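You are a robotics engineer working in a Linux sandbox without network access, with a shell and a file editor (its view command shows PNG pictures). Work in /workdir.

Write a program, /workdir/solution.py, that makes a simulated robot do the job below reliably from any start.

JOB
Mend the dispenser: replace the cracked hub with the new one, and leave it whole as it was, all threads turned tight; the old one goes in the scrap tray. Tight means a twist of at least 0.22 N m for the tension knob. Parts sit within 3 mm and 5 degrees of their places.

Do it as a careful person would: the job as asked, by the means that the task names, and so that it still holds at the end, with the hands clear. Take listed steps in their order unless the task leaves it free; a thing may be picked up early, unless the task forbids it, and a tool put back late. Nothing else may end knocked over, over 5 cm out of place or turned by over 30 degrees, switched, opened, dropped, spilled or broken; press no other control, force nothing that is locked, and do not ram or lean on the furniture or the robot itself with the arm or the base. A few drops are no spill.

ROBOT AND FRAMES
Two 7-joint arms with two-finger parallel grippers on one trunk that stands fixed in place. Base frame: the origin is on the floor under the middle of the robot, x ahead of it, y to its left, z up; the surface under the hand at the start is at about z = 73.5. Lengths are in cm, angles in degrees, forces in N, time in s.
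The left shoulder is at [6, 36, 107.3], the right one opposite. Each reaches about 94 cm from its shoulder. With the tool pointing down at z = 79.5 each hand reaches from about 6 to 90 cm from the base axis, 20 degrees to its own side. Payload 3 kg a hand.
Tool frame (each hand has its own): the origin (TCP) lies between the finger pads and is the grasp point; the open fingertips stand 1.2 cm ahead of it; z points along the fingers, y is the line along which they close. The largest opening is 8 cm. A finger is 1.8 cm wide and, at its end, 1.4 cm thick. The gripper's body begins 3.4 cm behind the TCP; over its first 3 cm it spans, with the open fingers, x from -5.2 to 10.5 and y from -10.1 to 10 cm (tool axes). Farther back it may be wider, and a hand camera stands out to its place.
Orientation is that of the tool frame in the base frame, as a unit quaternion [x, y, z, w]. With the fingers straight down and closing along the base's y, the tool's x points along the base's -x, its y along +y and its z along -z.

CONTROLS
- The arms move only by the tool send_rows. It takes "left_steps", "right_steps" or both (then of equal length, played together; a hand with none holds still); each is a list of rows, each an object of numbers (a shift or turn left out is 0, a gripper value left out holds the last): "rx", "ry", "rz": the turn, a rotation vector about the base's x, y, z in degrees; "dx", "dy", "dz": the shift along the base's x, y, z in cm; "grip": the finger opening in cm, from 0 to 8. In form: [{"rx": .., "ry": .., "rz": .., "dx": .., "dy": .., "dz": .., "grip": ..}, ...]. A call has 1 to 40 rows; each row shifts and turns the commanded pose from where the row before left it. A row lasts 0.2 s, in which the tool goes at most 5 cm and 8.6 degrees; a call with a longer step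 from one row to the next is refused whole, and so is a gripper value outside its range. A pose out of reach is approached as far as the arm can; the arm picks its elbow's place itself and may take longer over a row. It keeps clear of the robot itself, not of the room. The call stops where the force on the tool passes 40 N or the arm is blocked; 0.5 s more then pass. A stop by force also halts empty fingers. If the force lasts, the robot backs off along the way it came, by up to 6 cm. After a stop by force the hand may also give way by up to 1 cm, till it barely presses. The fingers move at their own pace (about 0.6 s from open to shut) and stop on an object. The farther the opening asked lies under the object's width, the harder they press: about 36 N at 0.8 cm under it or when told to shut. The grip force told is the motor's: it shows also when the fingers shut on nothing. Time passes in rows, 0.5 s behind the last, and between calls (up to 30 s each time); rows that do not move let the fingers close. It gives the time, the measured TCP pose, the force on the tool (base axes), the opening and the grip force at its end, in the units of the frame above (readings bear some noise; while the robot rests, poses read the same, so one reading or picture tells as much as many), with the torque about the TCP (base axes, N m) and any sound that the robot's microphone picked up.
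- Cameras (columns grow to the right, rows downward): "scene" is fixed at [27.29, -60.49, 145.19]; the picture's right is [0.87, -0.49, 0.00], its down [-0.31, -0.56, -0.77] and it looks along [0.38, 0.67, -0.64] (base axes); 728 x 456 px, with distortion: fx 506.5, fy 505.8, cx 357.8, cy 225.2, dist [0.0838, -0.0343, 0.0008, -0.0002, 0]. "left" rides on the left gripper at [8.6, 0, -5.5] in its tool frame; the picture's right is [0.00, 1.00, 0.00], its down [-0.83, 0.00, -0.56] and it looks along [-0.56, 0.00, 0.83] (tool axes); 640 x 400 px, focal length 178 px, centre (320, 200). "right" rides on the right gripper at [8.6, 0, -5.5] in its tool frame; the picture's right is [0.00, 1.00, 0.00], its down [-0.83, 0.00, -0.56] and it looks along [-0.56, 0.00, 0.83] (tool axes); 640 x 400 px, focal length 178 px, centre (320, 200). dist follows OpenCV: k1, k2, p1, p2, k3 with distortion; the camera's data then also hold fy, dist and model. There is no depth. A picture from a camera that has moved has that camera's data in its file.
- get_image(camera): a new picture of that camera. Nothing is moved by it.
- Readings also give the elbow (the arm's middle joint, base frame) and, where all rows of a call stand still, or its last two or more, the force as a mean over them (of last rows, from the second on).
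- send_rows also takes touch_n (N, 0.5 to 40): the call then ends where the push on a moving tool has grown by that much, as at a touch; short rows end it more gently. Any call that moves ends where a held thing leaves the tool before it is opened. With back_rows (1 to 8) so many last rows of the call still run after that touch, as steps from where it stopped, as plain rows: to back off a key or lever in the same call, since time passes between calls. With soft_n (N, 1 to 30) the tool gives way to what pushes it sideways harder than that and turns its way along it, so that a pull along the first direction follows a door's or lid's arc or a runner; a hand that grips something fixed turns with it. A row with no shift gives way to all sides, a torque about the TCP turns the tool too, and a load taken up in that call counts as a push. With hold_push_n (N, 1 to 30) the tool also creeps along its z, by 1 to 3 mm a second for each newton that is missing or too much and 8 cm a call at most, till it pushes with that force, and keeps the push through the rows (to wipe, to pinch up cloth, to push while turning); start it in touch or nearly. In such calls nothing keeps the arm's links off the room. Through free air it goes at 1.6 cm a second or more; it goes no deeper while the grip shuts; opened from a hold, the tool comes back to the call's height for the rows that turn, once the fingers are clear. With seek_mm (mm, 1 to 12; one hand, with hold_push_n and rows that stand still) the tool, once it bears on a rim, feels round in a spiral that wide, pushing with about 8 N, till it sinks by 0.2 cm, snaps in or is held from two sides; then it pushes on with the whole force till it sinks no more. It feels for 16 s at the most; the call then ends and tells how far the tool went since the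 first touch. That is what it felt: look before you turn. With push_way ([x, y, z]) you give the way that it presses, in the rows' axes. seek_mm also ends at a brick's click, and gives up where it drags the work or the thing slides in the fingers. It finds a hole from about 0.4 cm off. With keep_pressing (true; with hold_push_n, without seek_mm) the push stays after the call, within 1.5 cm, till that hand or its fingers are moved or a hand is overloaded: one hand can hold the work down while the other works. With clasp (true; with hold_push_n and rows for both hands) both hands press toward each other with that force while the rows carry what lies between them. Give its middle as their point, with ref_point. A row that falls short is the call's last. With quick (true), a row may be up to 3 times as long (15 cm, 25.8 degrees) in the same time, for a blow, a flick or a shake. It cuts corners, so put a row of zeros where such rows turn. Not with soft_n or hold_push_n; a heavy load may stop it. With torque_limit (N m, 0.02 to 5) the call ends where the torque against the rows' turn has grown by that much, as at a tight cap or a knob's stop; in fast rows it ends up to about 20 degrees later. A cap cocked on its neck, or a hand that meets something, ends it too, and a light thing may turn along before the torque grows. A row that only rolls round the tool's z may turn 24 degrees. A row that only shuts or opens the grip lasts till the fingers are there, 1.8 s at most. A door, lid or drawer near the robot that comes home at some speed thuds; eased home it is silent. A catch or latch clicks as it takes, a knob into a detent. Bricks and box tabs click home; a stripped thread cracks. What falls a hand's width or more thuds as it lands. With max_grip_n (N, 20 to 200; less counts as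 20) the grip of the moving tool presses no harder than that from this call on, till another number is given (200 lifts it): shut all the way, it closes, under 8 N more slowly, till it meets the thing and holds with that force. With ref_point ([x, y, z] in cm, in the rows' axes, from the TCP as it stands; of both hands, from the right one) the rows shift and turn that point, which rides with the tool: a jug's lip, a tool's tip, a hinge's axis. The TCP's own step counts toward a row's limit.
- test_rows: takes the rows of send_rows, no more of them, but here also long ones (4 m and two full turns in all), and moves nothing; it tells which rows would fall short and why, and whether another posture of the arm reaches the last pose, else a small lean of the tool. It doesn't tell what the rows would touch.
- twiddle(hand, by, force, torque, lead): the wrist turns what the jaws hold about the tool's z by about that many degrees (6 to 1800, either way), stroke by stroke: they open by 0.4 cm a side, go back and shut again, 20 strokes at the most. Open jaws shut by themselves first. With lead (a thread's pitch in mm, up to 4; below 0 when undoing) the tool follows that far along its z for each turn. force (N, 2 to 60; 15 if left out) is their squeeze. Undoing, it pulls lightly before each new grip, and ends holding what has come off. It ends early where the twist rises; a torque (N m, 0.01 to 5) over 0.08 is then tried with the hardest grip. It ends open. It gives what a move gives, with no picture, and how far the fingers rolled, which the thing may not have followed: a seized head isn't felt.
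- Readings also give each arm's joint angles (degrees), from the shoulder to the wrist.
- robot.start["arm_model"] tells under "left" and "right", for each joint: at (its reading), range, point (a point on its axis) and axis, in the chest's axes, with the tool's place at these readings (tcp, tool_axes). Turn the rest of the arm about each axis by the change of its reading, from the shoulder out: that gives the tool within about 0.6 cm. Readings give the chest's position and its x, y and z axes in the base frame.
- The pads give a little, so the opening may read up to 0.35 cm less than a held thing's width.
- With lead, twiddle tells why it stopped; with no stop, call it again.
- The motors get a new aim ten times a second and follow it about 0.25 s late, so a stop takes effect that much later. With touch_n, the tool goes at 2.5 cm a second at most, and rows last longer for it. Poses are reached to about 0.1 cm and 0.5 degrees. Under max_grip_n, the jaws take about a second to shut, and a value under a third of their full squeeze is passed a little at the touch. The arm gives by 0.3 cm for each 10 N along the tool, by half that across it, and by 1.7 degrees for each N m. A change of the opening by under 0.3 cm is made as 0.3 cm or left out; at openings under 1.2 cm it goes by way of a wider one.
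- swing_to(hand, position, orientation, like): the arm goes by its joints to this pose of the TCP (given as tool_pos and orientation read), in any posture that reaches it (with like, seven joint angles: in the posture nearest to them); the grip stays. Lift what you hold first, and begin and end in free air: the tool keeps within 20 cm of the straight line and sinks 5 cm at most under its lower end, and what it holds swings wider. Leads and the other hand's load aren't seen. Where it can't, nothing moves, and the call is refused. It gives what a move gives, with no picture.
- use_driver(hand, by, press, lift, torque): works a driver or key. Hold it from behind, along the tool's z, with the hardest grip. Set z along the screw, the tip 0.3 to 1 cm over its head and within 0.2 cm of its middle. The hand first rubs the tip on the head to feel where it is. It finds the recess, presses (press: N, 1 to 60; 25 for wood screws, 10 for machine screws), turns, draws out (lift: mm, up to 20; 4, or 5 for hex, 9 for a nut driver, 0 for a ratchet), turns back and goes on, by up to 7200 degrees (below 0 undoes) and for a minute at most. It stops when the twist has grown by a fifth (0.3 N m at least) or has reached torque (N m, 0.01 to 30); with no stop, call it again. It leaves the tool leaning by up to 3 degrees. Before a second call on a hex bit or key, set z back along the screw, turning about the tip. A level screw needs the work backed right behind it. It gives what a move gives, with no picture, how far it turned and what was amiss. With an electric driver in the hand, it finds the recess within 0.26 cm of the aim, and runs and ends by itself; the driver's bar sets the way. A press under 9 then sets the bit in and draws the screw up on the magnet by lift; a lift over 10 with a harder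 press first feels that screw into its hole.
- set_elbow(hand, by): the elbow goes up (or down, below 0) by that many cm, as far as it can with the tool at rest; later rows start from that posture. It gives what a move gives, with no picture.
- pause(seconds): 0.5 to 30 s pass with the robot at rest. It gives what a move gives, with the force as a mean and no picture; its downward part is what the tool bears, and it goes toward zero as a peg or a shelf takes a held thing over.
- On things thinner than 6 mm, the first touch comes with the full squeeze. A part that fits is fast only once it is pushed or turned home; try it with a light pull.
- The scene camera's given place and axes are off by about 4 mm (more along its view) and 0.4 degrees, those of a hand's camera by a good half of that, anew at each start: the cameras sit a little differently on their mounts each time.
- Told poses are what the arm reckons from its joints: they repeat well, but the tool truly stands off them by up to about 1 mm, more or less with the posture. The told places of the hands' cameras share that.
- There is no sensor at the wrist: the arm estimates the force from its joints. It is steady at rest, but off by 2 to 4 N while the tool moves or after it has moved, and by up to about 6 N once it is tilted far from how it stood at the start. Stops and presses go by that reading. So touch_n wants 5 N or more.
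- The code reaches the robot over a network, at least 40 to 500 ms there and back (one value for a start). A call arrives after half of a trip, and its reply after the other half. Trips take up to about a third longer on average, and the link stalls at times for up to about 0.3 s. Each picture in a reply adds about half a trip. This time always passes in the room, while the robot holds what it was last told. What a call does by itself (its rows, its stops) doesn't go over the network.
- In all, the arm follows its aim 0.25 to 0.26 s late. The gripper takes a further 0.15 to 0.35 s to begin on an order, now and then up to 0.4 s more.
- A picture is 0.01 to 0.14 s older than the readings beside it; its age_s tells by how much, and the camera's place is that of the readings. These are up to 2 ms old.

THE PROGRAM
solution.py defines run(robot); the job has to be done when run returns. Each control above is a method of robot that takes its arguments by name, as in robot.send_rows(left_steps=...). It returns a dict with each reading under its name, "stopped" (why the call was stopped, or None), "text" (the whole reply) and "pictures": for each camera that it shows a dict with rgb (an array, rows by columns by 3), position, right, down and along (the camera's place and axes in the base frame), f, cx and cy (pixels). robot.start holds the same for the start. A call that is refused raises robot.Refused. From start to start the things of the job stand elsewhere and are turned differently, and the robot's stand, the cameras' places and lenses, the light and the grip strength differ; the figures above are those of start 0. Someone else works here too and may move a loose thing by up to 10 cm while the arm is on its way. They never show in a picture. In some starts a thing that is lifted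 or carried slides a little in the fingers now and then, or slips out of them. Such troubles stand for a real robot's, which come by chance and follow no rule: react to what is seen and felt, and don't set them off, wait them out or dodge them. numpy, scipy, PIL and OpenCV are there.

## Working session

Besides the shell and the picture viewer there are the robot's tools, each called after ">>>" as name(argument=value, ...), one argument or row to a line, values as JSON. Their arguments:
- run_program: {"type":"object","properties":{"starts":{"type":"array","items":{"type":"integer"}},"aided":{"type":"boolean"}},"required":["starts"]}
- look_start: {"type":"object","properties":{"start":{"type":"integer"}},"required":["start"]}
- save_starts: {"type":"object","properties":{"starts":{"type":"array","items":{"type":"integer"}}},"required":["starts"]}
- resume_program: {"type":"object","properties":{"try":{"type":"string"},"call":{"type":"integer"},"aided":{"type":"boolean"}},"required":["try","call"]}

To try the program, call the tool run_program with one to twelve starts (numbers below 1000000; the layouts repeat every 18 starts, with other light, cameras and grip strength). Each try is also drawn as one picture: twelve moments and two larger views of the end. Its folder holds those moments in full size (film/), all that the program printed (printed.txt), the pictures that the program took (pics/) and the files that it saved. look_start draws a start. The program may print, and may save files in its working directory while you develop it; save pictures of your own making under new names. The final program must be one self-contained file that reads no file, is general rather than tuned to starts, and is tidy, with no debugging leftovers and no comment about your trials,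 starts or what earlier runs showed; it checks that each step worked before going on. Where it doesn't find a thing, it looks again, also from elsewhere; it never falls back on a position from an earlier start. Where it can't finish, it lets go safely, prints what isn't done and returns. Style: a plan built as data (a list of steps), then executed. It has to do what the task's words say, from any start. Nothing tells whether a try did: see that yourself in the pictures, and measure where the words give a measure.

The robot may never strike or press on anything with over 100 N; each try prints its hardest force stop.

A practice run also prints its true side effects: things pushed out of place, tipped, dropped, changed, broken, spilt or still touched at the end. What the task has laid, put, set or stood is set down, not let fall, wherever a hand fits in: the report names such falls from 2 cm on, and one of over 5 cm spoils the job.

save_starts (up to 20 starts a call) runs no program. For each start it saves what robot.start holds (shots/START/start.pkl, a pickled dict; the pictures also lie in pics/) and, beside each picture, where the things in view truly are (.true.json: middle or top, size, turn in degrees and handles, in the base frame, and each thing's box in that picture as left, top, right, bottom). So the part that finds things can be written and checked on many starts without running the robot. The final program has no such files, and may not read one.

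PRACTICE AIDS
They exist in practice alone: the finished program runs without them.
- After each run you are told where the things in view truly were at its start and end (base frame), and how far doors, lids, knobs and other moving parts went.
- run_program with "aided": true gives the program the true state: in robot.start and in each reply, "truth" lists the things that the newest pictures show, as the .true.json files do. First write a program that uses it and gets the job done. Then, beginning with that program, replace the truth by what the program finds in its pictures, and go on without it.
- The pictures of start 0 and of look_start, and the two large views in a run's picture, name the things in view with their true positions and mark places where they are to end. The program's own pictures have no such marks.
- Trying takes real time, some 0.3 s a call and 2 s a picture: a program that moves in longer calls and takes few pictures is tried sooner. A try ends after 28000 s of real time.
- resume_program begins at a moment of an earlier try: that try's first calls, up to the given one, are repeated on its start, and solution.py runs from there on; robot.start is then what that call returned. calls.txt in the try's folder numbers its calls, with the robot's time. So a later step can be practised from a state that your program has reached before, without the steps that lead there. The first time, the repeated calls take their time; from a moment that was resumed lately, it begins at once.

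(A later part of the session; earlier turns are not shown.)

View /workdir/v/z.png

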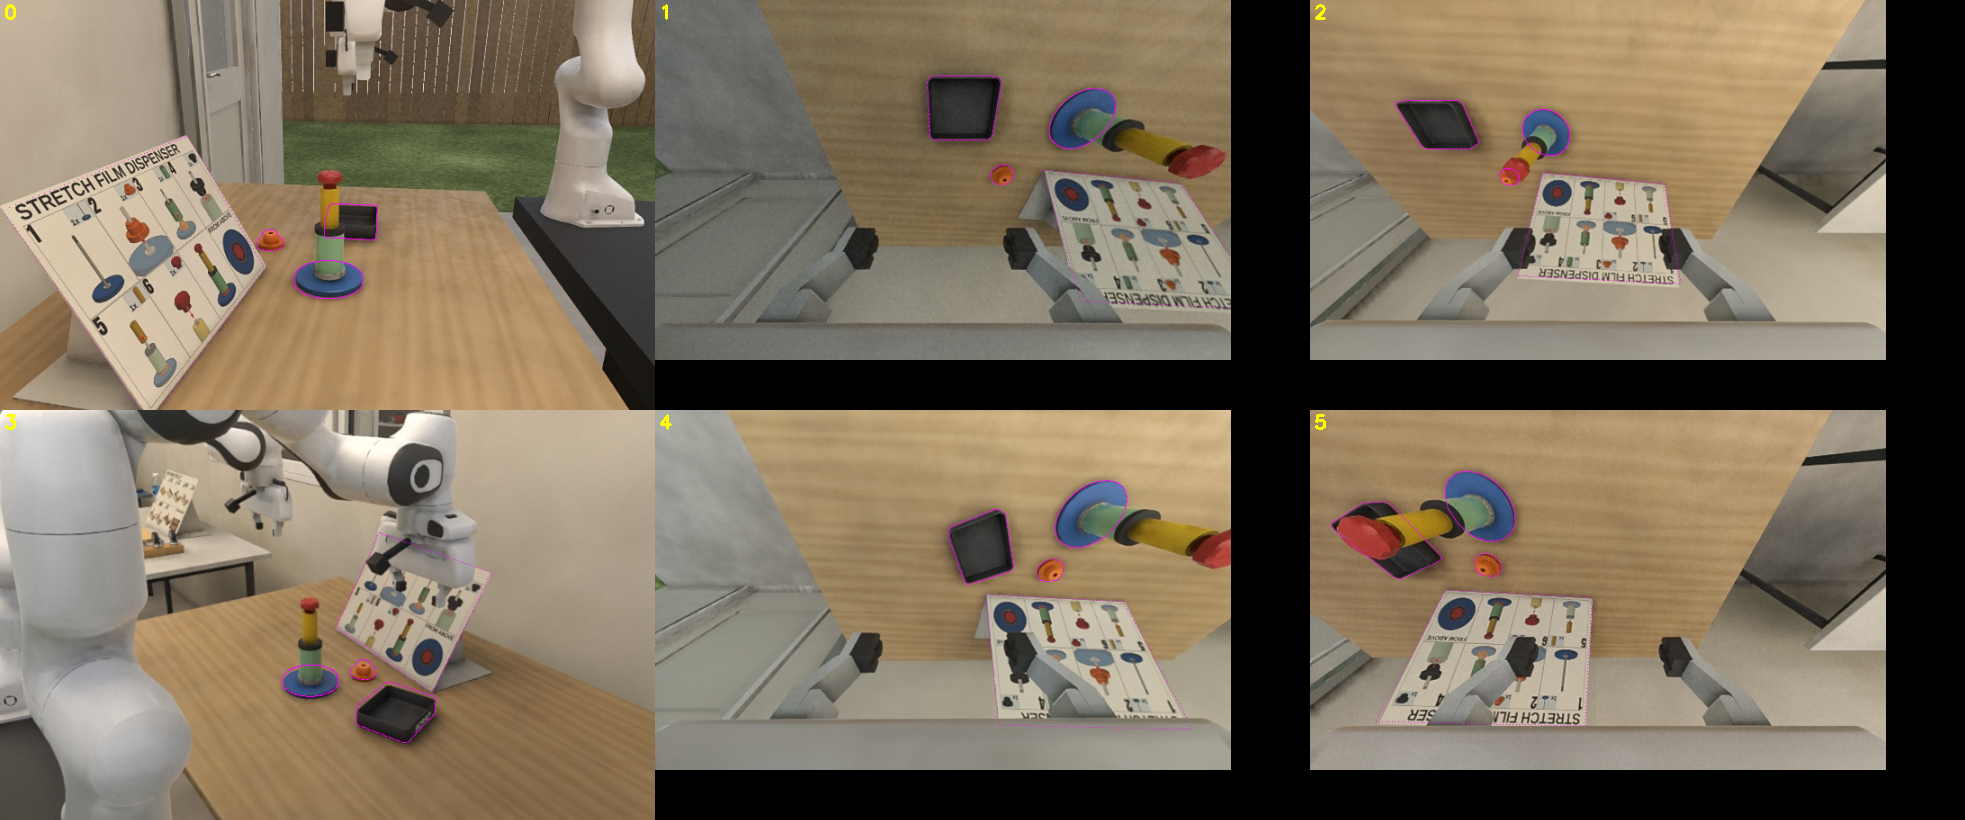

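```bash
cd /workdir && ls -la . src && cat src/10_geom.py src/20_arm.py
```

```text
.:
total 76
drwxr-xr-x  8 agent agent 4096 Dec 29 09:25 .
drwxr-xr-x 22 root  root  4096 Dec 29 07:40 ..
-rw-r--r--  1 agent agent 2711 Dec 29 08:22 base0.py
-rw-r--r--  1 agent agent  771 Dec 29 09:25 dev.py
-rw-r--r--  1 agent agent  619 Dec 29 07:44 mont.py
drwxr-xr-x  2 agent agent 4096 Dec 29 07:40 pics
-rw-r--r--  1 agent agent  197 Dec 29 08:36 pr.sh
drwxr-xr-x 10 agent agent 4096 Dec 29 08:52 runs
drwxr-xr-x 56 agent agent 4096 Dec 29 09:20 shots
-rw-r--r--  1 agent agent 3840 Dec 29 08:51 solution.py
drwxr-xr-x  2 agent agent 4096 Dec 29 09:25 src
drwxr-xr-x  3 agent agent 4096 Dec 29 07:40 start0
-rw-r--r--  1 agent agent 1180 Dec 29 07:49 t1.py
-rw-r--r--  1 agent agent 1610 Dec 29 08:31 t2.py
-rw-r--r--  1 agent agent 1922 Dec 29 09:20 t3.py
-rw-r--r--  1 agent agent 1439 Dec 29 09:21 t4.py
-rw-r--r--  1 agent agent  941 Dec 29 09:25 t5.py
drwxr-xr-x  2 agent agent 4096 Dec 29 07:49 v

src:
total 48
drwxr-xr-x 2 agent agent  4096 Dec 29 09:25 .
drwxr-xr-x 8 agent agent  4096 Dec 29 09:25 ..
-rw-r--r-- 1 agent agent  1724 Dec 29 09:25 10_geom.py
-rw-r--r-- 1 agent agent  5284 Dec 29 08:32 20_arm.py
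-rw-r--r-- 1 agent agent  6421 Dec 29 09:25 30_things.py
-rw-r--r-- 1 agent agent 19908 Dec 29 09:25 40_vision.py
import copy

import cv2
import numpy as np
from scipy.spatial.transform import Rotation

UP = np.array([0.0, 0.0, 1.0])
TABLE = 73.5
ROD_TIP = 19.6


# ---------------------------------------------------------------- geometry

def unit(v):
    v = np.asarray(v, float)
    return v / np.maximum(np.linalg.norm(v, axis=-1, keepdims=True), 1e-9)


def heading(degrees):
    return np.array([np.cos(np.radians(degrees)), np.sin(np.radians(degrees)), 0.0])


def bearing(v):
    return float(np.degrees(np.arctan2(v[1], v[0])))


def angle_between(a, b):
    return float(np.degrees(np.arccos(np.clip(unit(a) @ unit(b), -1, 1))))


def turn(vector):
    """Rotation matrix of a rotation vector in radians."""
    return Rotation.from_rotvec(vector).as_matrix()


def turn_between(a, b):
    """The shortest rotation that takes direction a to direction b."""
    return turn(unit(np.cross(a, b)) * np.radians(angle_between(a, b)))


def at_height(p, z):
    return np.array([p[0], p[1], z], float)


def tool_axes(azimuth, tilt):
    """Jaws level, camera on the azimuth's side, fingers leaning that way by tilt from straight down."""
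    ahead, t = heading(azimuth), np.radians(tilt)
    z = ahead * np.sin(t) - UP * np.cos(t)
    x = ahead * np.cos(t) + UP * np.sin(t)
    return np.column_stack([x, np.cross(z, x), z])


def between(start, end, step, degrees):
    """Evenly spaced poses from start (left out) to end; a pose is (position, axes)."""
    (p0, r0), (p1, r1) = start, end
    w = Rotation.from_matrix(r1 @ r0.T).as_rotvec()
    n = int(np.ceil(max(np.linalg.norm(p1 - p0) / step, np.degrees(np.linalg.norm(w)) / degrees, 1)))
    return [(p0 + (p1 - p0) * k / n, turn(w * k / n) @ r0) for k in range(1, n + 1)]


# ---------------------------------------------------------------- model of an arm

def hand_spheres(opening):
    """Spheres (x, y, z, radius) in the tool frame that cover the hand, its camera and the flange."""
    s = [(0, y, -5.5, 2.2) for y in np.linspace(-8.3, 8.3, 9)]
    s += [(0, y, -8.8, 2.8) for y in np.linspace(-7.6, 7.6, 7)]
    s += [(x, y, -3.6, 0.2) for x in (-1.6, 1.6) for y in np.linspace(-9.6, 9.6, 9)]
    s += [(x, y, z, 0.1) for x in (-5.1, -3) for y in (-1.5, 0, 1.5) for z in (-4.6, -8)]
    s += [(9.3, 0, -6.7, 1.9), (6.3, 0, -7.9, 0.8), (4, 0, -8.9, 0.8)]
    s += [(0, 0, -14, 5.0)]
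    for side in (-1, 1):
        s += [(-1.5, 6 * side, -12.5, 2.4), (1.5, 6 * side, -12.5, 2.4), (0, 9 * side, -10.5, 1.8)]
        s += [(0, side * (opening / 2 + 0.7), 0.25, 0.95), (0, side * (opening / 2 + 1.8), -2.2, 1.1)]
    return np.array(s, float)


class Arm:
    """Kinematics and rough shape of one arm; all methods work on stacks of postures (degrees)."""

    def __init__(self, model, chest, chest_axes):
        frame = np.array(chest_axes, float).T
        self.zero = np.array(model["at"], float)
        self.low, self.high = np.array(model["range"], float).T
        self.points = np.array(model["point"]) @ frame.T + chest
        self.axes = unit(np.array(model["axis"]) @ frame.T)
        self.tcp = frame @ model["tcp"] + chest
        self.tool = Rotation.from_matrix(frame @ np.array(model["tool_axes"]).T).as_matrix()
        self.shoulder = self.points[0]
        self.cross = np.array([np.cross(np.eye(3), a) for a in self.axes])
        self.links, self.spheres = self._cover()

    def _cover(self):
        shoulder, elbow, wrist = self.points[[1, 3, 4]]
        along = self.axes[4] * np.sign(self.axes[4] @ (wrist - elbow))
        side, down = -np.sign(shoulder[1]) * self.axes[5], self.tool[:, 2]
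        out = unit((self.tcp - wrist) - down * (down @ (self.tcp - wrist)))
        cover = [(2, shoulder + (self.points[2] - shoulder) * k, 7.5) for k in (0, 0.35, 0.7)]
        cover += [(3, elbow + self.axes[3] * k, 7.0) for k in (-5, 5)]
        cover += [(4, wrist - along * a + side * b, r) for a, b, r in
                  ((31, 0, 6.5), (23, 0, 6.3), (17, 4.5, 5.5), (11, 8, 4.5), (5.5, 8.5, 4.5), (0, 7.5, 5.4), (0, 3.5, 5.4))]
        cover += [(5, wrist + out * a + down * b, r) for a, b, r in
                  ((0, 0, 5.6), (4.5, 0, 5.6), (8.8, 2, 5.0), (8.8, -3.8, 5.3))]
        return np.array([c[0] for c in cover]), np.array([[*c[1], c[2]] for c in cover])

    def chain(self, q):
        """Rotation and shift of every link against the posture that the model was given in."""
        angle = np.radians(np.atleast_2d(q) - self.zero)[..., None, None]
        each = np.eye(3) + np.sin(angle) * self.cross + (1 - np.cos(angle)) * (self.cross @ self.cross)
        offset = self.points - np.einsum("njab,jb->nja", each, self.points)
        rot, shift = each.copy(), offset.copy()
        for j in range(1, 7):
            shift[:, j] = shift[:, j - 1] + np.einsum("nab,nb->na", rot[:, j - 1], offset[:, j])
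            rot[:, j] = rot[:, j - 1] @ each[:, j]
        return rot, shift

    def pose(self, q):
        rot, shift = self.chain(q)
        return rot[:, 6] @ self.tcp + shift[:, 6], rot[:, 6] @ self.tool

    def body(self, q):
        """Spheres that cover the links, shaped (postures, spheres, 4)."""
        rot, shift = self.chain(q)
        centres = np.einsum("nsab,sb->nsa", rot[:, self.links], self.spheres[:, :3]) + shift[:, self.links]
        return np.concatenate([centres, np.broadcast_to(self.spheres[:, 3:], centres.shape[:2] + (1,))], 2)

    def slack(self, q):
        """Degrees left to the nearest end of a joint's range."""
        return np.minimum(q - self.low, self.high - q).min(-1)

    def solve(self, q, position, axes, rounds=4, relax=0.0):
        """Least joint motion from q to the poses, and what is left of the way (cm).

        With relax the elbow also drifts to where the joints are furthest from their ends.
        """
        q = np.array(np.atleast_2d(q), float)
        for k in range(rounds + 1):
            rot, shift = self.chain(q)
            tcp = rot[:, 6] @ self.tcp + shift[:, 6]
            twist = Rotation.from_matrix(axes @ (rot[:, 6] @ self.tool).transpose(0, 2, 1)).as_rotvec()
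            miss = np.concatenate([position - tcp, 30 * twist], 1)
            if k == rounds:
                return q, np.linalg.norm(miss, axis=1)
            axis = np.einsum("njab,jb->nja", rot, self.axes)
            point = np.einsum("njab,jb->nja", rot, self.points) + shift
            jac = np.concatenate([np.cross(axis, tcp[:, None] - point), 30 * axis], 2)
            inverse = jac @ np.linalg.inv(jac.transpose(0, 2, 1) @ jac + 0.5 * np.eye(6))
            step = np.einsum("nja,na->nj", inverse, miss)
            if relax and k < rounds - 3:
                off = (2 * q - self.low - self.high) / (self.high - self.low)
                pull = -relax * (off ** 3 + off * np.array([0.2, 0, 0.7, 0, 0, 0, 0]))
                step += pull - np.einsum("nja,na->nj", inverse, np.einsum("nja,nj->na", jac, pull))
            step /= np.maximum(1, np.abs(step).max(1, keepdims=True) / 0.4)
            q = np.clip(q + np.degrees(step), self.low, self.high)
```

```bash
cd /workdir && cat src/30_things.py
```

```text
# ---------------------------------------------------------------- the things

def lathe(*profile):
    """Points on a convex turned piece, from (radius, height) pairs."""
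    a = np.linspace(0, 2 * np.pi, 56, endpoint=False)
    return np.vstack([np.column_stack([r * np.cos(a), r * np.sin(a), np.full(a.size, z)]) for r, z in profile])


def rounded_box(length, width, height, radius):
    points = lathe((radius, 0), (radius, height))
    points[:, :2] += np.sign(points[:, :2]) * (np.array([length, width]) / 2 - radius)
    return points


class Thing:
    """A thing of known shape. Its origin is the middle of its underside, its z its axis as assembled.

    pieces: convex point sets that make up what is seen of it; solids: cylinders (radius, bottom, top)
    that contain it; bore: radius of its hole; rests: the tilts at which it can lie on the table.
    """

    def __init__(self, name, colour, pieces, solids, bore=0.0, rests=(0,)):
        self.name, self.colour, self.pieces, self.solids = name, colour, pieces, solids
        self.bore, self.rests = bore, rests
        self.height = max(p[:, 2].max() for p in pieces)
        self.radius = max(np.hypot(p[:, 0], p[:, 1]).max() for p in pieces)
        self.position, self.axes = None, np.eye(3)
        self.place = "table"

    @property
    def axis(self):
        return self.axes[:, 2]

    @property
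    def middle(self):
        return self.point(self.height / 2)

    @property
    def tilt(self):
        return angle_between(self.axis, UP)

    def point(self, height):
        return self.position + self.axis * height

    def at(self, position, axes=None):
        """A copy at another pose."""
        other = copy.copy(self)
        other.position, other.axes = np.array(position, float), self.axes if axes is None else axes
        return other

    def resting(self, middle, tilt=0.0, azimuth=0.0, floor=TABLE):
        """A copy that lies on the floor under middle, its axis leaning by tilt towards azimuth."""
        axes = turn(UP * np.radians(azimuth)) @ turn([0, np.radians(tilt), 0])
        lowest = min((p @ axes[2]).min() for p in self.pieces)
        return self.at(at_height(middle - axes[:, 2] * self.height / 2, floor - lowest), axes)

    def adopt(self, other):
        self.position, self.axes = other.position, other.axes

    def surfaces(self):
        return [p @ self.axes.T + self.position for p in self.pieces]

    def blockers(self):
        return self.surfaces()

    def spheres(self):
        """Spheres that cover it, for when it is carried."""
        out = []
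        for radius, bottom, top in self.solids:
            levels = np.linspace(bottom + 0.4, top - 0.4, int((top - bottom) / 1.5) + 2)
            out.append(lathe(*[(radius - 0.4, z) for z in levels])[::7])
        centres = np.vstack(out) @ self.axes.T + self.position
        return np.column_stack([centres, np.full(len(centres), 0.5)])

    def distance(self, points):
        """Signed distance of points from it."""
        local = (points - self.position) @ self.axes
        across, along = np.hypot(local[..., 0], local[..., 1]), local[..., 2]
        return np.min([outside(across - r, np.abs(along - (a + b) / 2) - (b - a) / 2) for r, a, b in self.solids], 0)


def outside(*gaps):
    """Signed distance from a solid, from the signed distances to its sides."""
    gaps = np.array(gaps)
    return np.linalg.norm(np.maximum(gaps, 0), axis=0) + np.minimum(gaps.max(0), 0)


class Foot(Thing):
    ROD = lathe(*[(0.5, z) for z in np.linspace(1.2, ROD_TIP, 12)])[::4]

    def blockers(self):
        return self.surfaces() + [self.ROD @ self.axes.T + self.position]


class Tray(Thing):
    HALF, FLOOR = np.array([7.0, 6.0]), 0.4

    def distance(self, points):
        local = (points - self.position) @ self.axes
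        gaps = np.abs(local[..., :2]) - self.HALF
        wall = np.abs(outside(gaps[..., 0], gaps[..., 1]) + 0.2) - 0.2
        return outside(wall, local[..., 2] - self.height)

    def holds(self, thing, margin=0.0):
        return bool(np.all(np.abs((thing.middle - self.position) @ self.axes)[:2] < self.HALF - margin))


class Leaflet(Thing):
    """The leaning board. Its origin is the middle of its lower edge and its x points behind it."""
    HALF, LEAN, TOP, DEPTH = 21.0, 14.0, 26.3, 19.3

    def __init__(self):
        board = np.array([[k * self.LEAN, y, k * self.TOP] for k in np.linspace(0, 1, 8)
                          for y in np.linspace(-self.HALF, self.HALF, 10)])
        super().__init__("leaflet", "paper", [board], [])

    def distance(self, points):
        x, y, z = np.moveaxis((points - self.position) @ self.axes, -1, 0)
        front = (z * self.LEAN - x * self.TOP) / np.hypot(self.LEAN, self.TOP)
        return outside(np.maximum(np.maximum(front, z - self.TOP), x - self.DEPTH), np.abs(y) - self.HALF)

    def screens(self, eye, points):
        """Whether the board stands between the eye and each of the points."""
        e, p = (eye - self.position) @ self.axes, (points - self.position) @ self.axes
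        normal = np.array([-self.TOP, 0, self.LEAN])
        share = (e @ normal) / ((e - p) @ normal + 1e-9)
        hit = e + (p - e) * share[:, None]
        return (share > 0) & (share < 1) & (np.abs(hit[:, 1]) < self.HALF + 1) & (hit[:, 2] > -1) & (hit[:, 2] < self.TOP + 1)


def make_things():
    hub = [lathe((3, 0), (3, 1)), lathe((1.8, 1), (1.8, 2.2), (1.53, 3))]
    hub_solids = [(3, 0, 1), (1.8, 1, 3)]
    things = [
        Foot("foot", "blue", [lathe((6.5, 0), (6.5, 1.0), (6.35, 1.2))], [(6.5, 0, 1.2), (0.5, 0, ROD_TIP)]),
        Thing("cracked hub", "grey", hub, hub_solids, 0.58, (0, 121, 180)),
        Thing("new hub", "orange", hub, hub_solids, 0.58, (0, 121, 180)),
        Thing("roll", "green", [lathe((2.7, 0), (2.7, 7.6))], [(2.7, 0, 7.6)], 0.0, (0, 90)),
        Thing("plug", "black", [lathe((1.53, 0), (1.8, 0.8), (1.8, 2)), lathe((2.8, 2), (2.8, 3))],
              [(1.8, 0, 2), (2.8, 2, 3)], 0.58, (0, 58, 180)),
        Thing("grip", "yellow", [lathe((1.7, 0), (1.7, 7.5))], [(1.7, 0, 7.5)], 0.68, (0, 90)),
        Thing("knob", "red", [lathe((1.2, 0), (1.2, 1.3)), lathe((1.95, 1.25), (2.1, 1.45), (2.1, 2.4), (1.75, 2.7))],
              [(1.2, 0, 1.3), (2.15, 1.2, 2.7)], 0.0, (0, 57, 180)),
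        Tray("tray", "black", [rounded_box(14, 12, 3.5, 1.2)], []),
        Leaflet(),
    ]
    return {t.name: t for t in things}
```

```bash
cd /workdir && cat src/40_vision.py
```

```text
# ---------------------------------------------------------------- seeing

def ramp(x, low, high):
    return np.clip((x - low) / (high - low), 0, 1)


# How much a pixel is like each colour, from its log ratios red/green (u) and blue/green (v) and its
# log brightness (w), all taken against the wood of the table.
COLOURS = {
    "wood": lambda u, v, w: ramp(-np.abs(u), -0.16, -0.08) * ramp(-np.abs(v), -0.2, -0.1),
    "blue": lambda u, v, w: ramp(v - u, 0.6, 0.9) * ramp(-u, 0.15, 0.3),
    "green": lambda u, v, w: ramp(-u - v, 0.08, 0.24) * ramp(-u, 0.15, 0.28),
    "yellow": lambda u, v, w: ramp(-v - 1.5 * np.maximum(u - 0.1, 0), 0.3, 0.55) * ramp(u, -0.25, -0.12),
    "orange": lambda u, v, w: ramp(u, 0.12, 0.24) * ramp(-v - 0.2 * u, -0.22, -0.1) * ramp(u + 0.2 * v, 0.02, 0.12),
    "red": lambda u, v, w: ramp(u, 0.15, 0.35) * ramp(v, -0.2, -0.05),
    "black": lambda u, v, w: ramp(-w, 0.35, 0.6) * ramp(v - u, 0.02, 0.15) * ramp(u - v, -0.9, -0.7),
    "grey": lambda u, v, w: ramp(v - u, 0.1, 0.2) * ramp(u - v, -0.8, -0.6) * ramp(u + v, -0.2, -0.1) * ramp(w, -0.7, -0.5),
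    "paper": lambda u, v, w: ramp(v - u, 0.12, 0.24) * ramp(w, -0.45, -0.2),
}


class View:
    """A picture with its camera. The spheres are parts of the robot that may hide things."""

    def __init__(self, picture, camera, spheres, mount=np.zeros(6), fingers=np.zeros((0, 4))):
        self.camera, self.fingers = camera, fingers
        self.rgb = np.ascontiguousarray(picture["rgb"], np.float32)
        self.size = np.array(self.rgb.shape[1::-1])
        self.focal = np.array([picture["f"], picture.get("fy", picture["f"])])
        self.centre = np.array([picture["cx"], picture["cy"]])
        self.dist = np.array(picture.get("dist", np.zeros(5)), float)
        self.told = camera_pose(picture)
        self.remount(mount)
        self.spheres = spheres[np.linalg.norm(spheres[:, :3] - self.eye, axis=1) > spheres[:, 3] + 2]
        self.maps = {}
        log = np.log(cv2.GaussianBlur(self.rgb, (0, 0), 0.7) + 8)
        tone = np.dstack([log[..., 0] - log[..., 1], log[..., 2] - log[..., 1], log.mean(2)])
        self.tone = tone - self._wood(tone)

    def remount(self, mount):
        """Shift and turn the camera against its told pose, in its own axes."""
        position, axes = self.told
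        self.eye, self.axes = position + axes @ mount[:3], axes @ turn(mount[3:])

    def _wood(self, tone):
        grid = np.stack(np.meshgrid(np.arange(35.0, 100, 1.5), np.arange(-45.0, 60, 1.5), TABLE), -1).reshape(-1, 3)
        uv = self.project(grid)
        seen = self.sample(tone, uv[self.inside(uv)])
        wood = np.array([0.19, -0.33, 4.97], np.float32)
        for reach in (0.2, 0.12, 0.07):
            near = seen[np.linalg.norm(seen[:, :2] - wood[:2], axis=1) < reach]
            if len(near) > 30:
                wood = np.median(near, 0)
        return wood

    def like(self, colour):
        if colour not in self.maps:
            self.maps[colour] = COLOURS[colour](*np.moveaxis(self.tone, 2, 0)).astype(np.float32)
        return self.maps[colour]

    def depth(self, points):
        return (points - self.eye) @ self.axes[:, 2]

    def project(self, points):
        local = (points - self.eye) @ self.axes
        xy = local[..., :2] / np.maximum(local[..., 2:], 1e-3)
        if self.dist.any():
            k1, k2, p1, p2, k3 = self.dist
            x, y = xy[..., 0], xy[..., 1]
            r2 = np.minimum(x * x + y * y, 1.2)
            gain = 1 + r2 * (k1 + r2 * (k2 + r2 * k3))
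            xy = np.stack([x * gain + 2 * p1 * x * y + p2 * (r2 + 2 * x * x),
                           y * gain + 2 * p2 * x * y + p1 * (r2 + 2 * y * y)], -1)
        return np.where(local[..., 2:] > 0.3, xy * self.focal + self.centre, -9999.0)

    def hit(self, pixel, z):
        """Where the ray through a pixel comes down to height z, or None."""
        xy = cv2.undistortPoints(((pixel - self.centre) / self.focal).reshape(1, 1, 2), np.eye(3), self.dist).ravel()
        ray = self.axes @ [xy[0], xy[1], 1]
        reach = (z - self.eye[2]) / ray[2] if ray[2] < -0.05 else -1
        return self.eye + ray * reach if reach > 0 else None

    def inside(self, uv, margin=2):
        return np.all((uv > margin) & (uv < self.size - 1 - margin), -1)

    @staticmethod
    def sample(image, uv):
        """Values of an image at pixels of any shape (..., 2)."""
        flat = np.ascontiguousarray(uv, np.float32).reshape(-1, 2)
        padded = np.zeros((len(flat) // 256 + 1, 256, 2), np.float32)
        padded.reshape(-1, 2)[:len(flat)] = flat
        out = cv2.remap(image, padded, None, cv2.INTER_LINEAR, borderMode=cv2.BORDER_REPLICATE)
        return out.reshape((-1,) + image.shape[2:])[:len(flat)].reshape(uv.shape[:-1] + image.shape[2:])

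    def hull(self, points):
        """Corners of the outline of a convex piece, as points and as pixels."""
        points = points[self.depth(points) > 0.5]
        if len(points) < 3:
            return None
        uv = self.project(points)
        order = cv2.convexHull(uv.astype(np.float32), returnPoints=False).ravel()
        return (points[order], uv[order]) if len(order) > 2 else None

    def hidden(self, points, middle, others):
        """Which points, of a thing with that middle, lie outside the picture or behind something."""
        uv = self.project(points)
        out = ~self.inside(uv)
        rays, reach = unit(points - self.eye), np.linalg.norm(points - self.eye, axis=1)
        for spheres, limit in ((self.spheres, reach[:, None]), (self.fingers, np.inf)):
            to = spheres[:, :3] - self.eye
            along = rays @ to.T
            out |= ((along > 0) & (along < limit) & ((to * to).sum(1) - along ** 2 < spheres[:, 3] ** 2)).any(1)
        for other in others:
            if isinstance(other, Leaflet):
                out |= other.screens(self.eye, points)
                continue
            for piece in other.blockers():
                if np.linalg.norm(piece.mean(0) - self.eye) < np.linalg.norm(middle - self.eye):
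                    hull = self.hull(piece)
                    if hull is not None:
                        out |= beyond(hull[1], uv) < 1.5
        return out

    def outline(self, thing, count=72):
        """Points along a thing's outline, with their pixels, outward normals and their piece's middle pixel."""
        hulls = [h for h in map(self.hull, thing.surfaces()) if h is not None]
        found = [(np.zeros((0, 3)),) + (np.zeros((0, 2)),) * 3]
        for hull in hulls:
            points, uv = (np.vstack([a, a[:1]]) for a in hull)
            edges = np.diff(uv, axis=0)
            lengths = np.linalg.norm(edges, axis=1) + 1e-9
            ends = np.cumsum(lengths)
            marks = (np.arange(count) + 0.5) / count * ends[-1]
            k = np.searchsorted(ends, marks)
            spots = points[k + 1] + (points[k] - points[k + 1]) * ((ends[k] - marks) / lengths[k])[:, None]
            pixels, middle = self.project(spots), (uv.min(0) + uv.max(0)) / 2
            normals = unit(edges[k, ::-1] * [1, -1])
            keep = np.ones(count, bool)
            for other in hulls:
                if other is not hull:
                    keep &= beyond(other[1], pixels) > 0.5
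            found.append((spots[keep], pixels[keep], normals[keep], np.tile(middle, (keep.sum(), 1))))
        return [np.vstack(column) for column in zip(*found)]

    def match(self, thing, others):
        """How well a thing at its pose matches the picture (1 at best), and how much this view counts."""
        points, uv, normals, middles = self.outline(thing, 36)
        if len(points) < 8:
            return 0.0, 0.0
        seen = ~self.hidden(points, thing.middle, others)
        width = self.focal[0] * 2 * thing.radius / max(self.depth(thing.middle), 1)
        if seen.mean() < 0.3 or width < 7:
            return 0.0, 0.0
        like, uv, normals, middles = self.like(thing.colour), uv[seen], normals[seen], middles[seen]
        within = self.sample(like, np.array([middles + (uv - middles) * k for k in (0.55, 0.8)])).mean()
        around = self.sample(like, uv + normals * (2 + 0.1 * width)).mean()
        return float(within - around), float(seen.mean() ** 2 * min(width / 25, 2))

    def edges(self, thing, others, reach, with_bore=False):
        """Edges near a thing's outline: its points, their normals, the edge pixels and their weights."""
        points, uv, normals, _ = self.outline(thing)
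        is_bore = np.zeros(len(points), bool)
        if with_bore and thing.bore and thing.axis @ unit(self.eye - thing.point(thing.height)) > 0.3:
            rim = lathe((thing.bore, thing.height))[::2] @ thing.axes.T + thing.position
            pixels = self.project(rim)
            across = unit((np.roll(pixels, 1, 0) - np.roll(pixels, -1, 0))[:, ::-1] * [1, -1])
            across *= np.sign(((pixels.mean(0) - pixels) * across).sum(1))[:, None]
            points, uv, normals = np.vstack([points, rim]), np.vstack([uv, pixels]), np.vstack([normals, across])
            is_bore = np.r_[is_bore, np.ones(len(rim), bool)]
        keep = ~self.hidden(points, thing.middle, others)
        points, uv, normals, is_bore = points[keep], uv[keep], normals[keep], is_bore[keep]
        steps = np.arange(-reach - 3, reach + 3.1, 0.5)
        lines = uv[:, None] + normals[:, None] * steps[:, None]
        colour, like = self.sample(self.rgb, lines), self.sample(self.like(thing.colour), lines)
        face = colour[is_bore, :3].mean(1, keepdims=True)
        change = np.linalg.norm(colour[is_bore] - face, axis=2) / (np.linalg.norm(face, axis=2) + 30)
        like[is_bore] = np.minimum.accumulate(1 - ramp(change, 0.05, 0.17), axis=1)
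        spots = np.arange(6, len(steps) - 6)
        drop = sum(like[:, spots - k] - like[:, spots + k] for k in (2, 3, 4, 5)) / 4
        slope = np.linalg.norm(colour[:, spots + 1] - colour[:, spots - 1], axis=2)
        best = np.argmax(np.maximum(drop, 0) * np.sqrt(slope) * np.exp(-0.5 * (steps[spots] / reach) ** 2), 1)
        rows = np.arange(len(points))
        window = colour[rows[:, None], spots[best, None] + np.arange(-4, 5)]
        gain = np.maximum(np.einsum("nkc,nc->nk", np.diff(window, axis=1), window[:, -1] - window[:, 0]), 0) ** 2
        offset = steps[spots[best]] + (gain @ np.arange(-1.75, 1.8, 0.5)) / (gain.sum(1) + 1e-9)
        return points, normals, uv + normals * offset[:, None], ramp(drop[rows, best], 0.15, 0.55)

    def misfit(self, points, normals, pixels):
        """Pixels by which the edges lie beyond the points, and the gradient of that for a shift of each point."""
        uv = self.project(points)
        gradient = np.stack([((self.project(points + d) - uv) * normals).sum(1) for d in np.eye(3) * 0.01], 1) * 100
        return ((pixels - uv) * normals).sum(1), gradient

    def blobs(self, thing):
        """Where the thing's middle would be for each patch of its colour that has about its size."""
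        mask = cv2.morphologyEx((self.like(thing.colour) > 0.5).astype(np.uint8), cv2.MORPH_OPEN, np.ones((2, 2), np.uint8))
        count, _, stats, centres = cv2.connectedComponentsWithStats(mask)
        out = []
        for k in np.flatnonzero(stats[:, 4] > 12):
            point = self.hit(centres[k] - 0.5, TABLE + min(thing.height / 2, thing.radius)) if k else None
            if point is not None:
                area = stats[k, 4] * (self.depth(point) / self.focal[0]) ** 2
                if 0.2 < area / (thing.radius * (2.4 * thing.radius + 1.2 * thing.height)) < 4:
                    out.append(point)
        return out


def camera_pose(picture):
    axes = np.column_stack([picture["right"], picture["down"], picture["along"]])
    return np.array(picture["position"], float), Rotation.from_matrix(axes).as_matrix()


def beyond(corners, uv):
    """About how many pixels each of uv lies outside a convex outline (below 0 inside)."""
    normals = unit((np.roll(corners, -1, 0) - corners)[:, ::-1] * [1, -1])
    return (uv @ normals.T - (corners * normals).sum(1)).max(1)


def match(thing, views, others):
    """The match of a thing over several views, and how much they count together."""
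    scores, weights = np.array([v.match(thing, others) for v in views]).T
    return float(scores @ weights / (weights.sum() + 1e-9)), float(weights.sum())


def fit(thing, views, others, slack, play=2.0, pivot=None, with_bore=False):
    """A copy of the thing, moved so that its outline lies on the edges in the views, and the share that does.

    slack: how far it may be expected to be shifted along (cm) and turned about (degrees) the base axes;
    play: how far off (cm) its outline may be at first; pivot: the height on its axis about which it turns.
    """
    spread = np.r_[slack[:3], np.radians(slack[3:]), 0.3] + 1e-5
    moved, share = np.zeros(7), 0.0
    for share_of_play in (1, 1, 0.6, 0.35, 0.2, 0.1, 0, 0):
        centre = thing.point(thing.height / 2 if pivot is None else pivot)
        normal, right, good, count = np.diag(spread ** -2), -moved / spread ** 2, 0.0, 1e-9
        for view in views:
            reach = int(np.clip(share_of_play * play * view.focal[0] / max(view.depth(centre), 3), 2, 30))
            points, normals, pixels, weights = view.edges(thing, others, reach, with_bore and reach < 9)
            if len(points) < 6:
                continue
            miss, gradient = view.misfit(points, normals, pixels)
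            miss -= moved[6]
            rows = np.column_stack([gradient, np.cross(points - centre, gradient), np.ones(len(miss))])
            good, count = good + np.sum((weights > 0.3) & (np.abs(miss) < 1.5)), count + len(miss)
            weights = weights / (1 + (miss / (0.35 * reach)) ** 2) * (0.2 if view.camera == "scene" else 1)
            normal, right = normal + (rows.T * weights) @ rows, right + (rows.T * weights) @ miss
        step = np.linalg.solve(normal, right)
        moved, share = moved + step, good / count
        spin = turn(step[3:6])
        thing = thing.at(centre + step[:3] + spin @ (thing.position - centre), spin @ thing.axes)
    return thing, share


def settle(thing, views, others, play=2.0):
    """Fit a thing that stands or lies on a level surface."""
    yaw = 25 if isinstance(thing, (Tray, Leaflet)) or 10 < thing.tilt < 170 else 0
    return fit(thing, views, others, (3, 3, 0, 0, 0, yaw), play)[0]


def fit_mount(things, views, others, mount):
    """The shift and turn of a hand camera on its mount with which its views agree on where the things stand."""
    things, mount = list(things), mount.copy()
    spread = np.r_[[0.25] * 3, np.radians([0.3] * 3), [0.04] * 3 * len(views), [1, 1, 0.3] * len(things)]
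    state = np.r_[mount, np.zeros(len(spread) - 6)]
    for reach in (6, 4, 3, 2, 2):
        normal, right = np.diag(spread ** -2), -state / spread ** 2
        for i, view in enumerate(views):
            view.remount(state[:6])
            stray = slice(6 + 3 * i, 9 + 3 * i)
            view.eye = view.eye + state[stray]
            for k, thing in enumerate(things):
                own = 6 + 3 * len(views) + 3 * k
                thing = thing.at(thing.position + [state[own], state[own + 1], 0])
                points, normals, pixels, weights = view.edges(thing, [o for o in others if o.name != thing.name], reach)
                miss, gradient = view.misfit(points, normals, pixels)
                miss -= state[own + 2]
                rows = np.zeros((len(miss), len(state)))
                rows[:, :3], rows[:, stray] = -gradient @ view.axes, -gradient
                rows[:, 3:6] = -np.cross(points - view.eye, gradient) @ view.axes
                rows[:, own:own + 2], rows[:, own + 2] = gradient[:, :2], 1
                weights = weights / (1 + (miss / (0.3 * reach)) ** 2)
                normal, right = normal + (rows.T * weights) @ rows, right + (rows.T * weights) @ miss
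        state = state + np.linalg.solve(normal, right)
    for view in views:
        view.remount(state[:6])
    return state[:6]


def find_leaflet(leaflet, views):
    """The leaflet where the views show paper inside its edges, wood in front and its blue disc, or None."""
    def on_board(across, up):
        return np.column_stack([np.multiply(up, leaflet.LEAN), across, np.multiply(up, leaflet.TOP)])

    span, rise = np.linspace(-20, 20, 14), np.linspace(0.03, 0.4, 4)
    probes = [("paper", on_board(np.tile(span, 3), np.repeat([0.025, 0.45, 0.86], 14)), 1.0),
              ("paper", on_board(np.repeat([-20.2, 20.2], 4), np.tile(rise, 2)), 0.5),
              ("wood", np.array([[x, y, 0] for x in (-1.2, -3) for y in span]), 1.0),
              ("wood", np.array([[x, y, 0] for x in (0, 2) for y in (-22.5, 22.5)]), 0.5),
              ("blue", on_board([-15.2, -15.2, -11.8, -18.6], [0.09, 0.33, 0.21, 0.21]), 0.7)]

    def score(poses):
        cos, sin = np.cos(np.radians(poses[:, 2:])), np.sin(np.radians(poses[:, 2:]))
        total = np.zeros(len(poses))
        for colour, (x, y, z), weight in ((c, p.T, w) for c, p, w in probes):
            points = np.stack([poses[:, :1] + cos * x - sin * y, poses[:, 1:2] + sin * x + cos * y, 0 * cos + z + TABLE], -1)
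            for view in views:
                uv = view.project(points)
                total += weight * (view.sample(view.like(colour), uv) * view.inside(uv)).mean(1)
        return total / len(views) / sum(p[2] for p in probes)

    def grid(*axes):
        return np.stack(np.meshgrid(*axes), -1).reshape(-1, 3)

    poses = grid(np.arange(50.0, 115, 2), np.arange(-50.0, 60, 3), np.arange(-30.0, 31, 6))
    for size in (1.0, 0.4):
        scores = np.concatenate([score(chunk) for chunk in np.array_split(poses, len(poses) // 4000 + 1)])
        around = grid(*[np.arange(-2, 3) * size * k for k in (1, 1.3, 2.5)])
        poses = (poses[np.argsort(-scores)[:8], None] + around).reshape(-1, 3)
    scores = score(poses)
    x, y, yaw = poses[np.argmax(scores)]
    return leaflet.at([x, y, TABLE], turn(UP * np.radians(yaw))) if scores.max() > 0.35 else None


def find(thing, views, others):
    """The thing lying anywhere on the table in any of its resting poses, or None."""
    spots = []
    for view in views:
        for spot in view.blobs(thing):
            screened = any(isinstance(o, Leaflet) and o.screens(view.eye, spot[None])[0] for o in others)
            if 25 < spot[0] < 125 and abs(spot[1]) < 85 and not screened and all(np.linalg.norm(spot - s) > 1.5 for s in spots):
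                spots.append(spot)
    guesses = []
    for spot in spots:
        poses = [thing.resting(spot, tilt, azimuth) for tilt in thing.rests for azimuth in azimuths_of(thing, tilt)]
        scores = [match(p, views, others) for p in poses[:1] + poses[1::4]]
        if max(s for s, _ in scores) > 0.15:
            guesses.append((max(s * min(w, 1) for s, w in scores), poses))
    guesses.sort(key=lambda g: -g[0])
    fitted = [best_pose(poses, views, others) for _, poses in guesses[:3]]
    fitted = [f for f in fitted if f[1] > 0.5]
    return max(fitted, key=lambda f: f[1])[0] if fitted else None


def azimuths_of(thing, tilt):
    if isinstance(thing, Tray) or tilt == 90:
        return range(0, 180, 30)
    return [0] if tilt in (0, 180) else range(0, 360, 30)


def best_pose(poses, views, others):
    """Of several poses of a thing, the one that fits the views best, and its match."""
    poses = sorted(poses, key=lambda p: -match(p, views, others)[0])
    level = [p for p in poses[3:] if not 10 < p.tilt < 170 and not isinstance(p, Tray)]
    results = []
    for pose in poses[:3] + level:
        pose = settle(pose, views, others)
        score, weight = match(pose, views, others)
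        share = fit(pose, views, others, np.zeros(6), 0)[1]
        results.append((score + share + 0.08 * (pose.tilt < 10), pose, score * min(1, weight / 0.4)))
    return max(results, key=lambda r: r[0])[1:]
```

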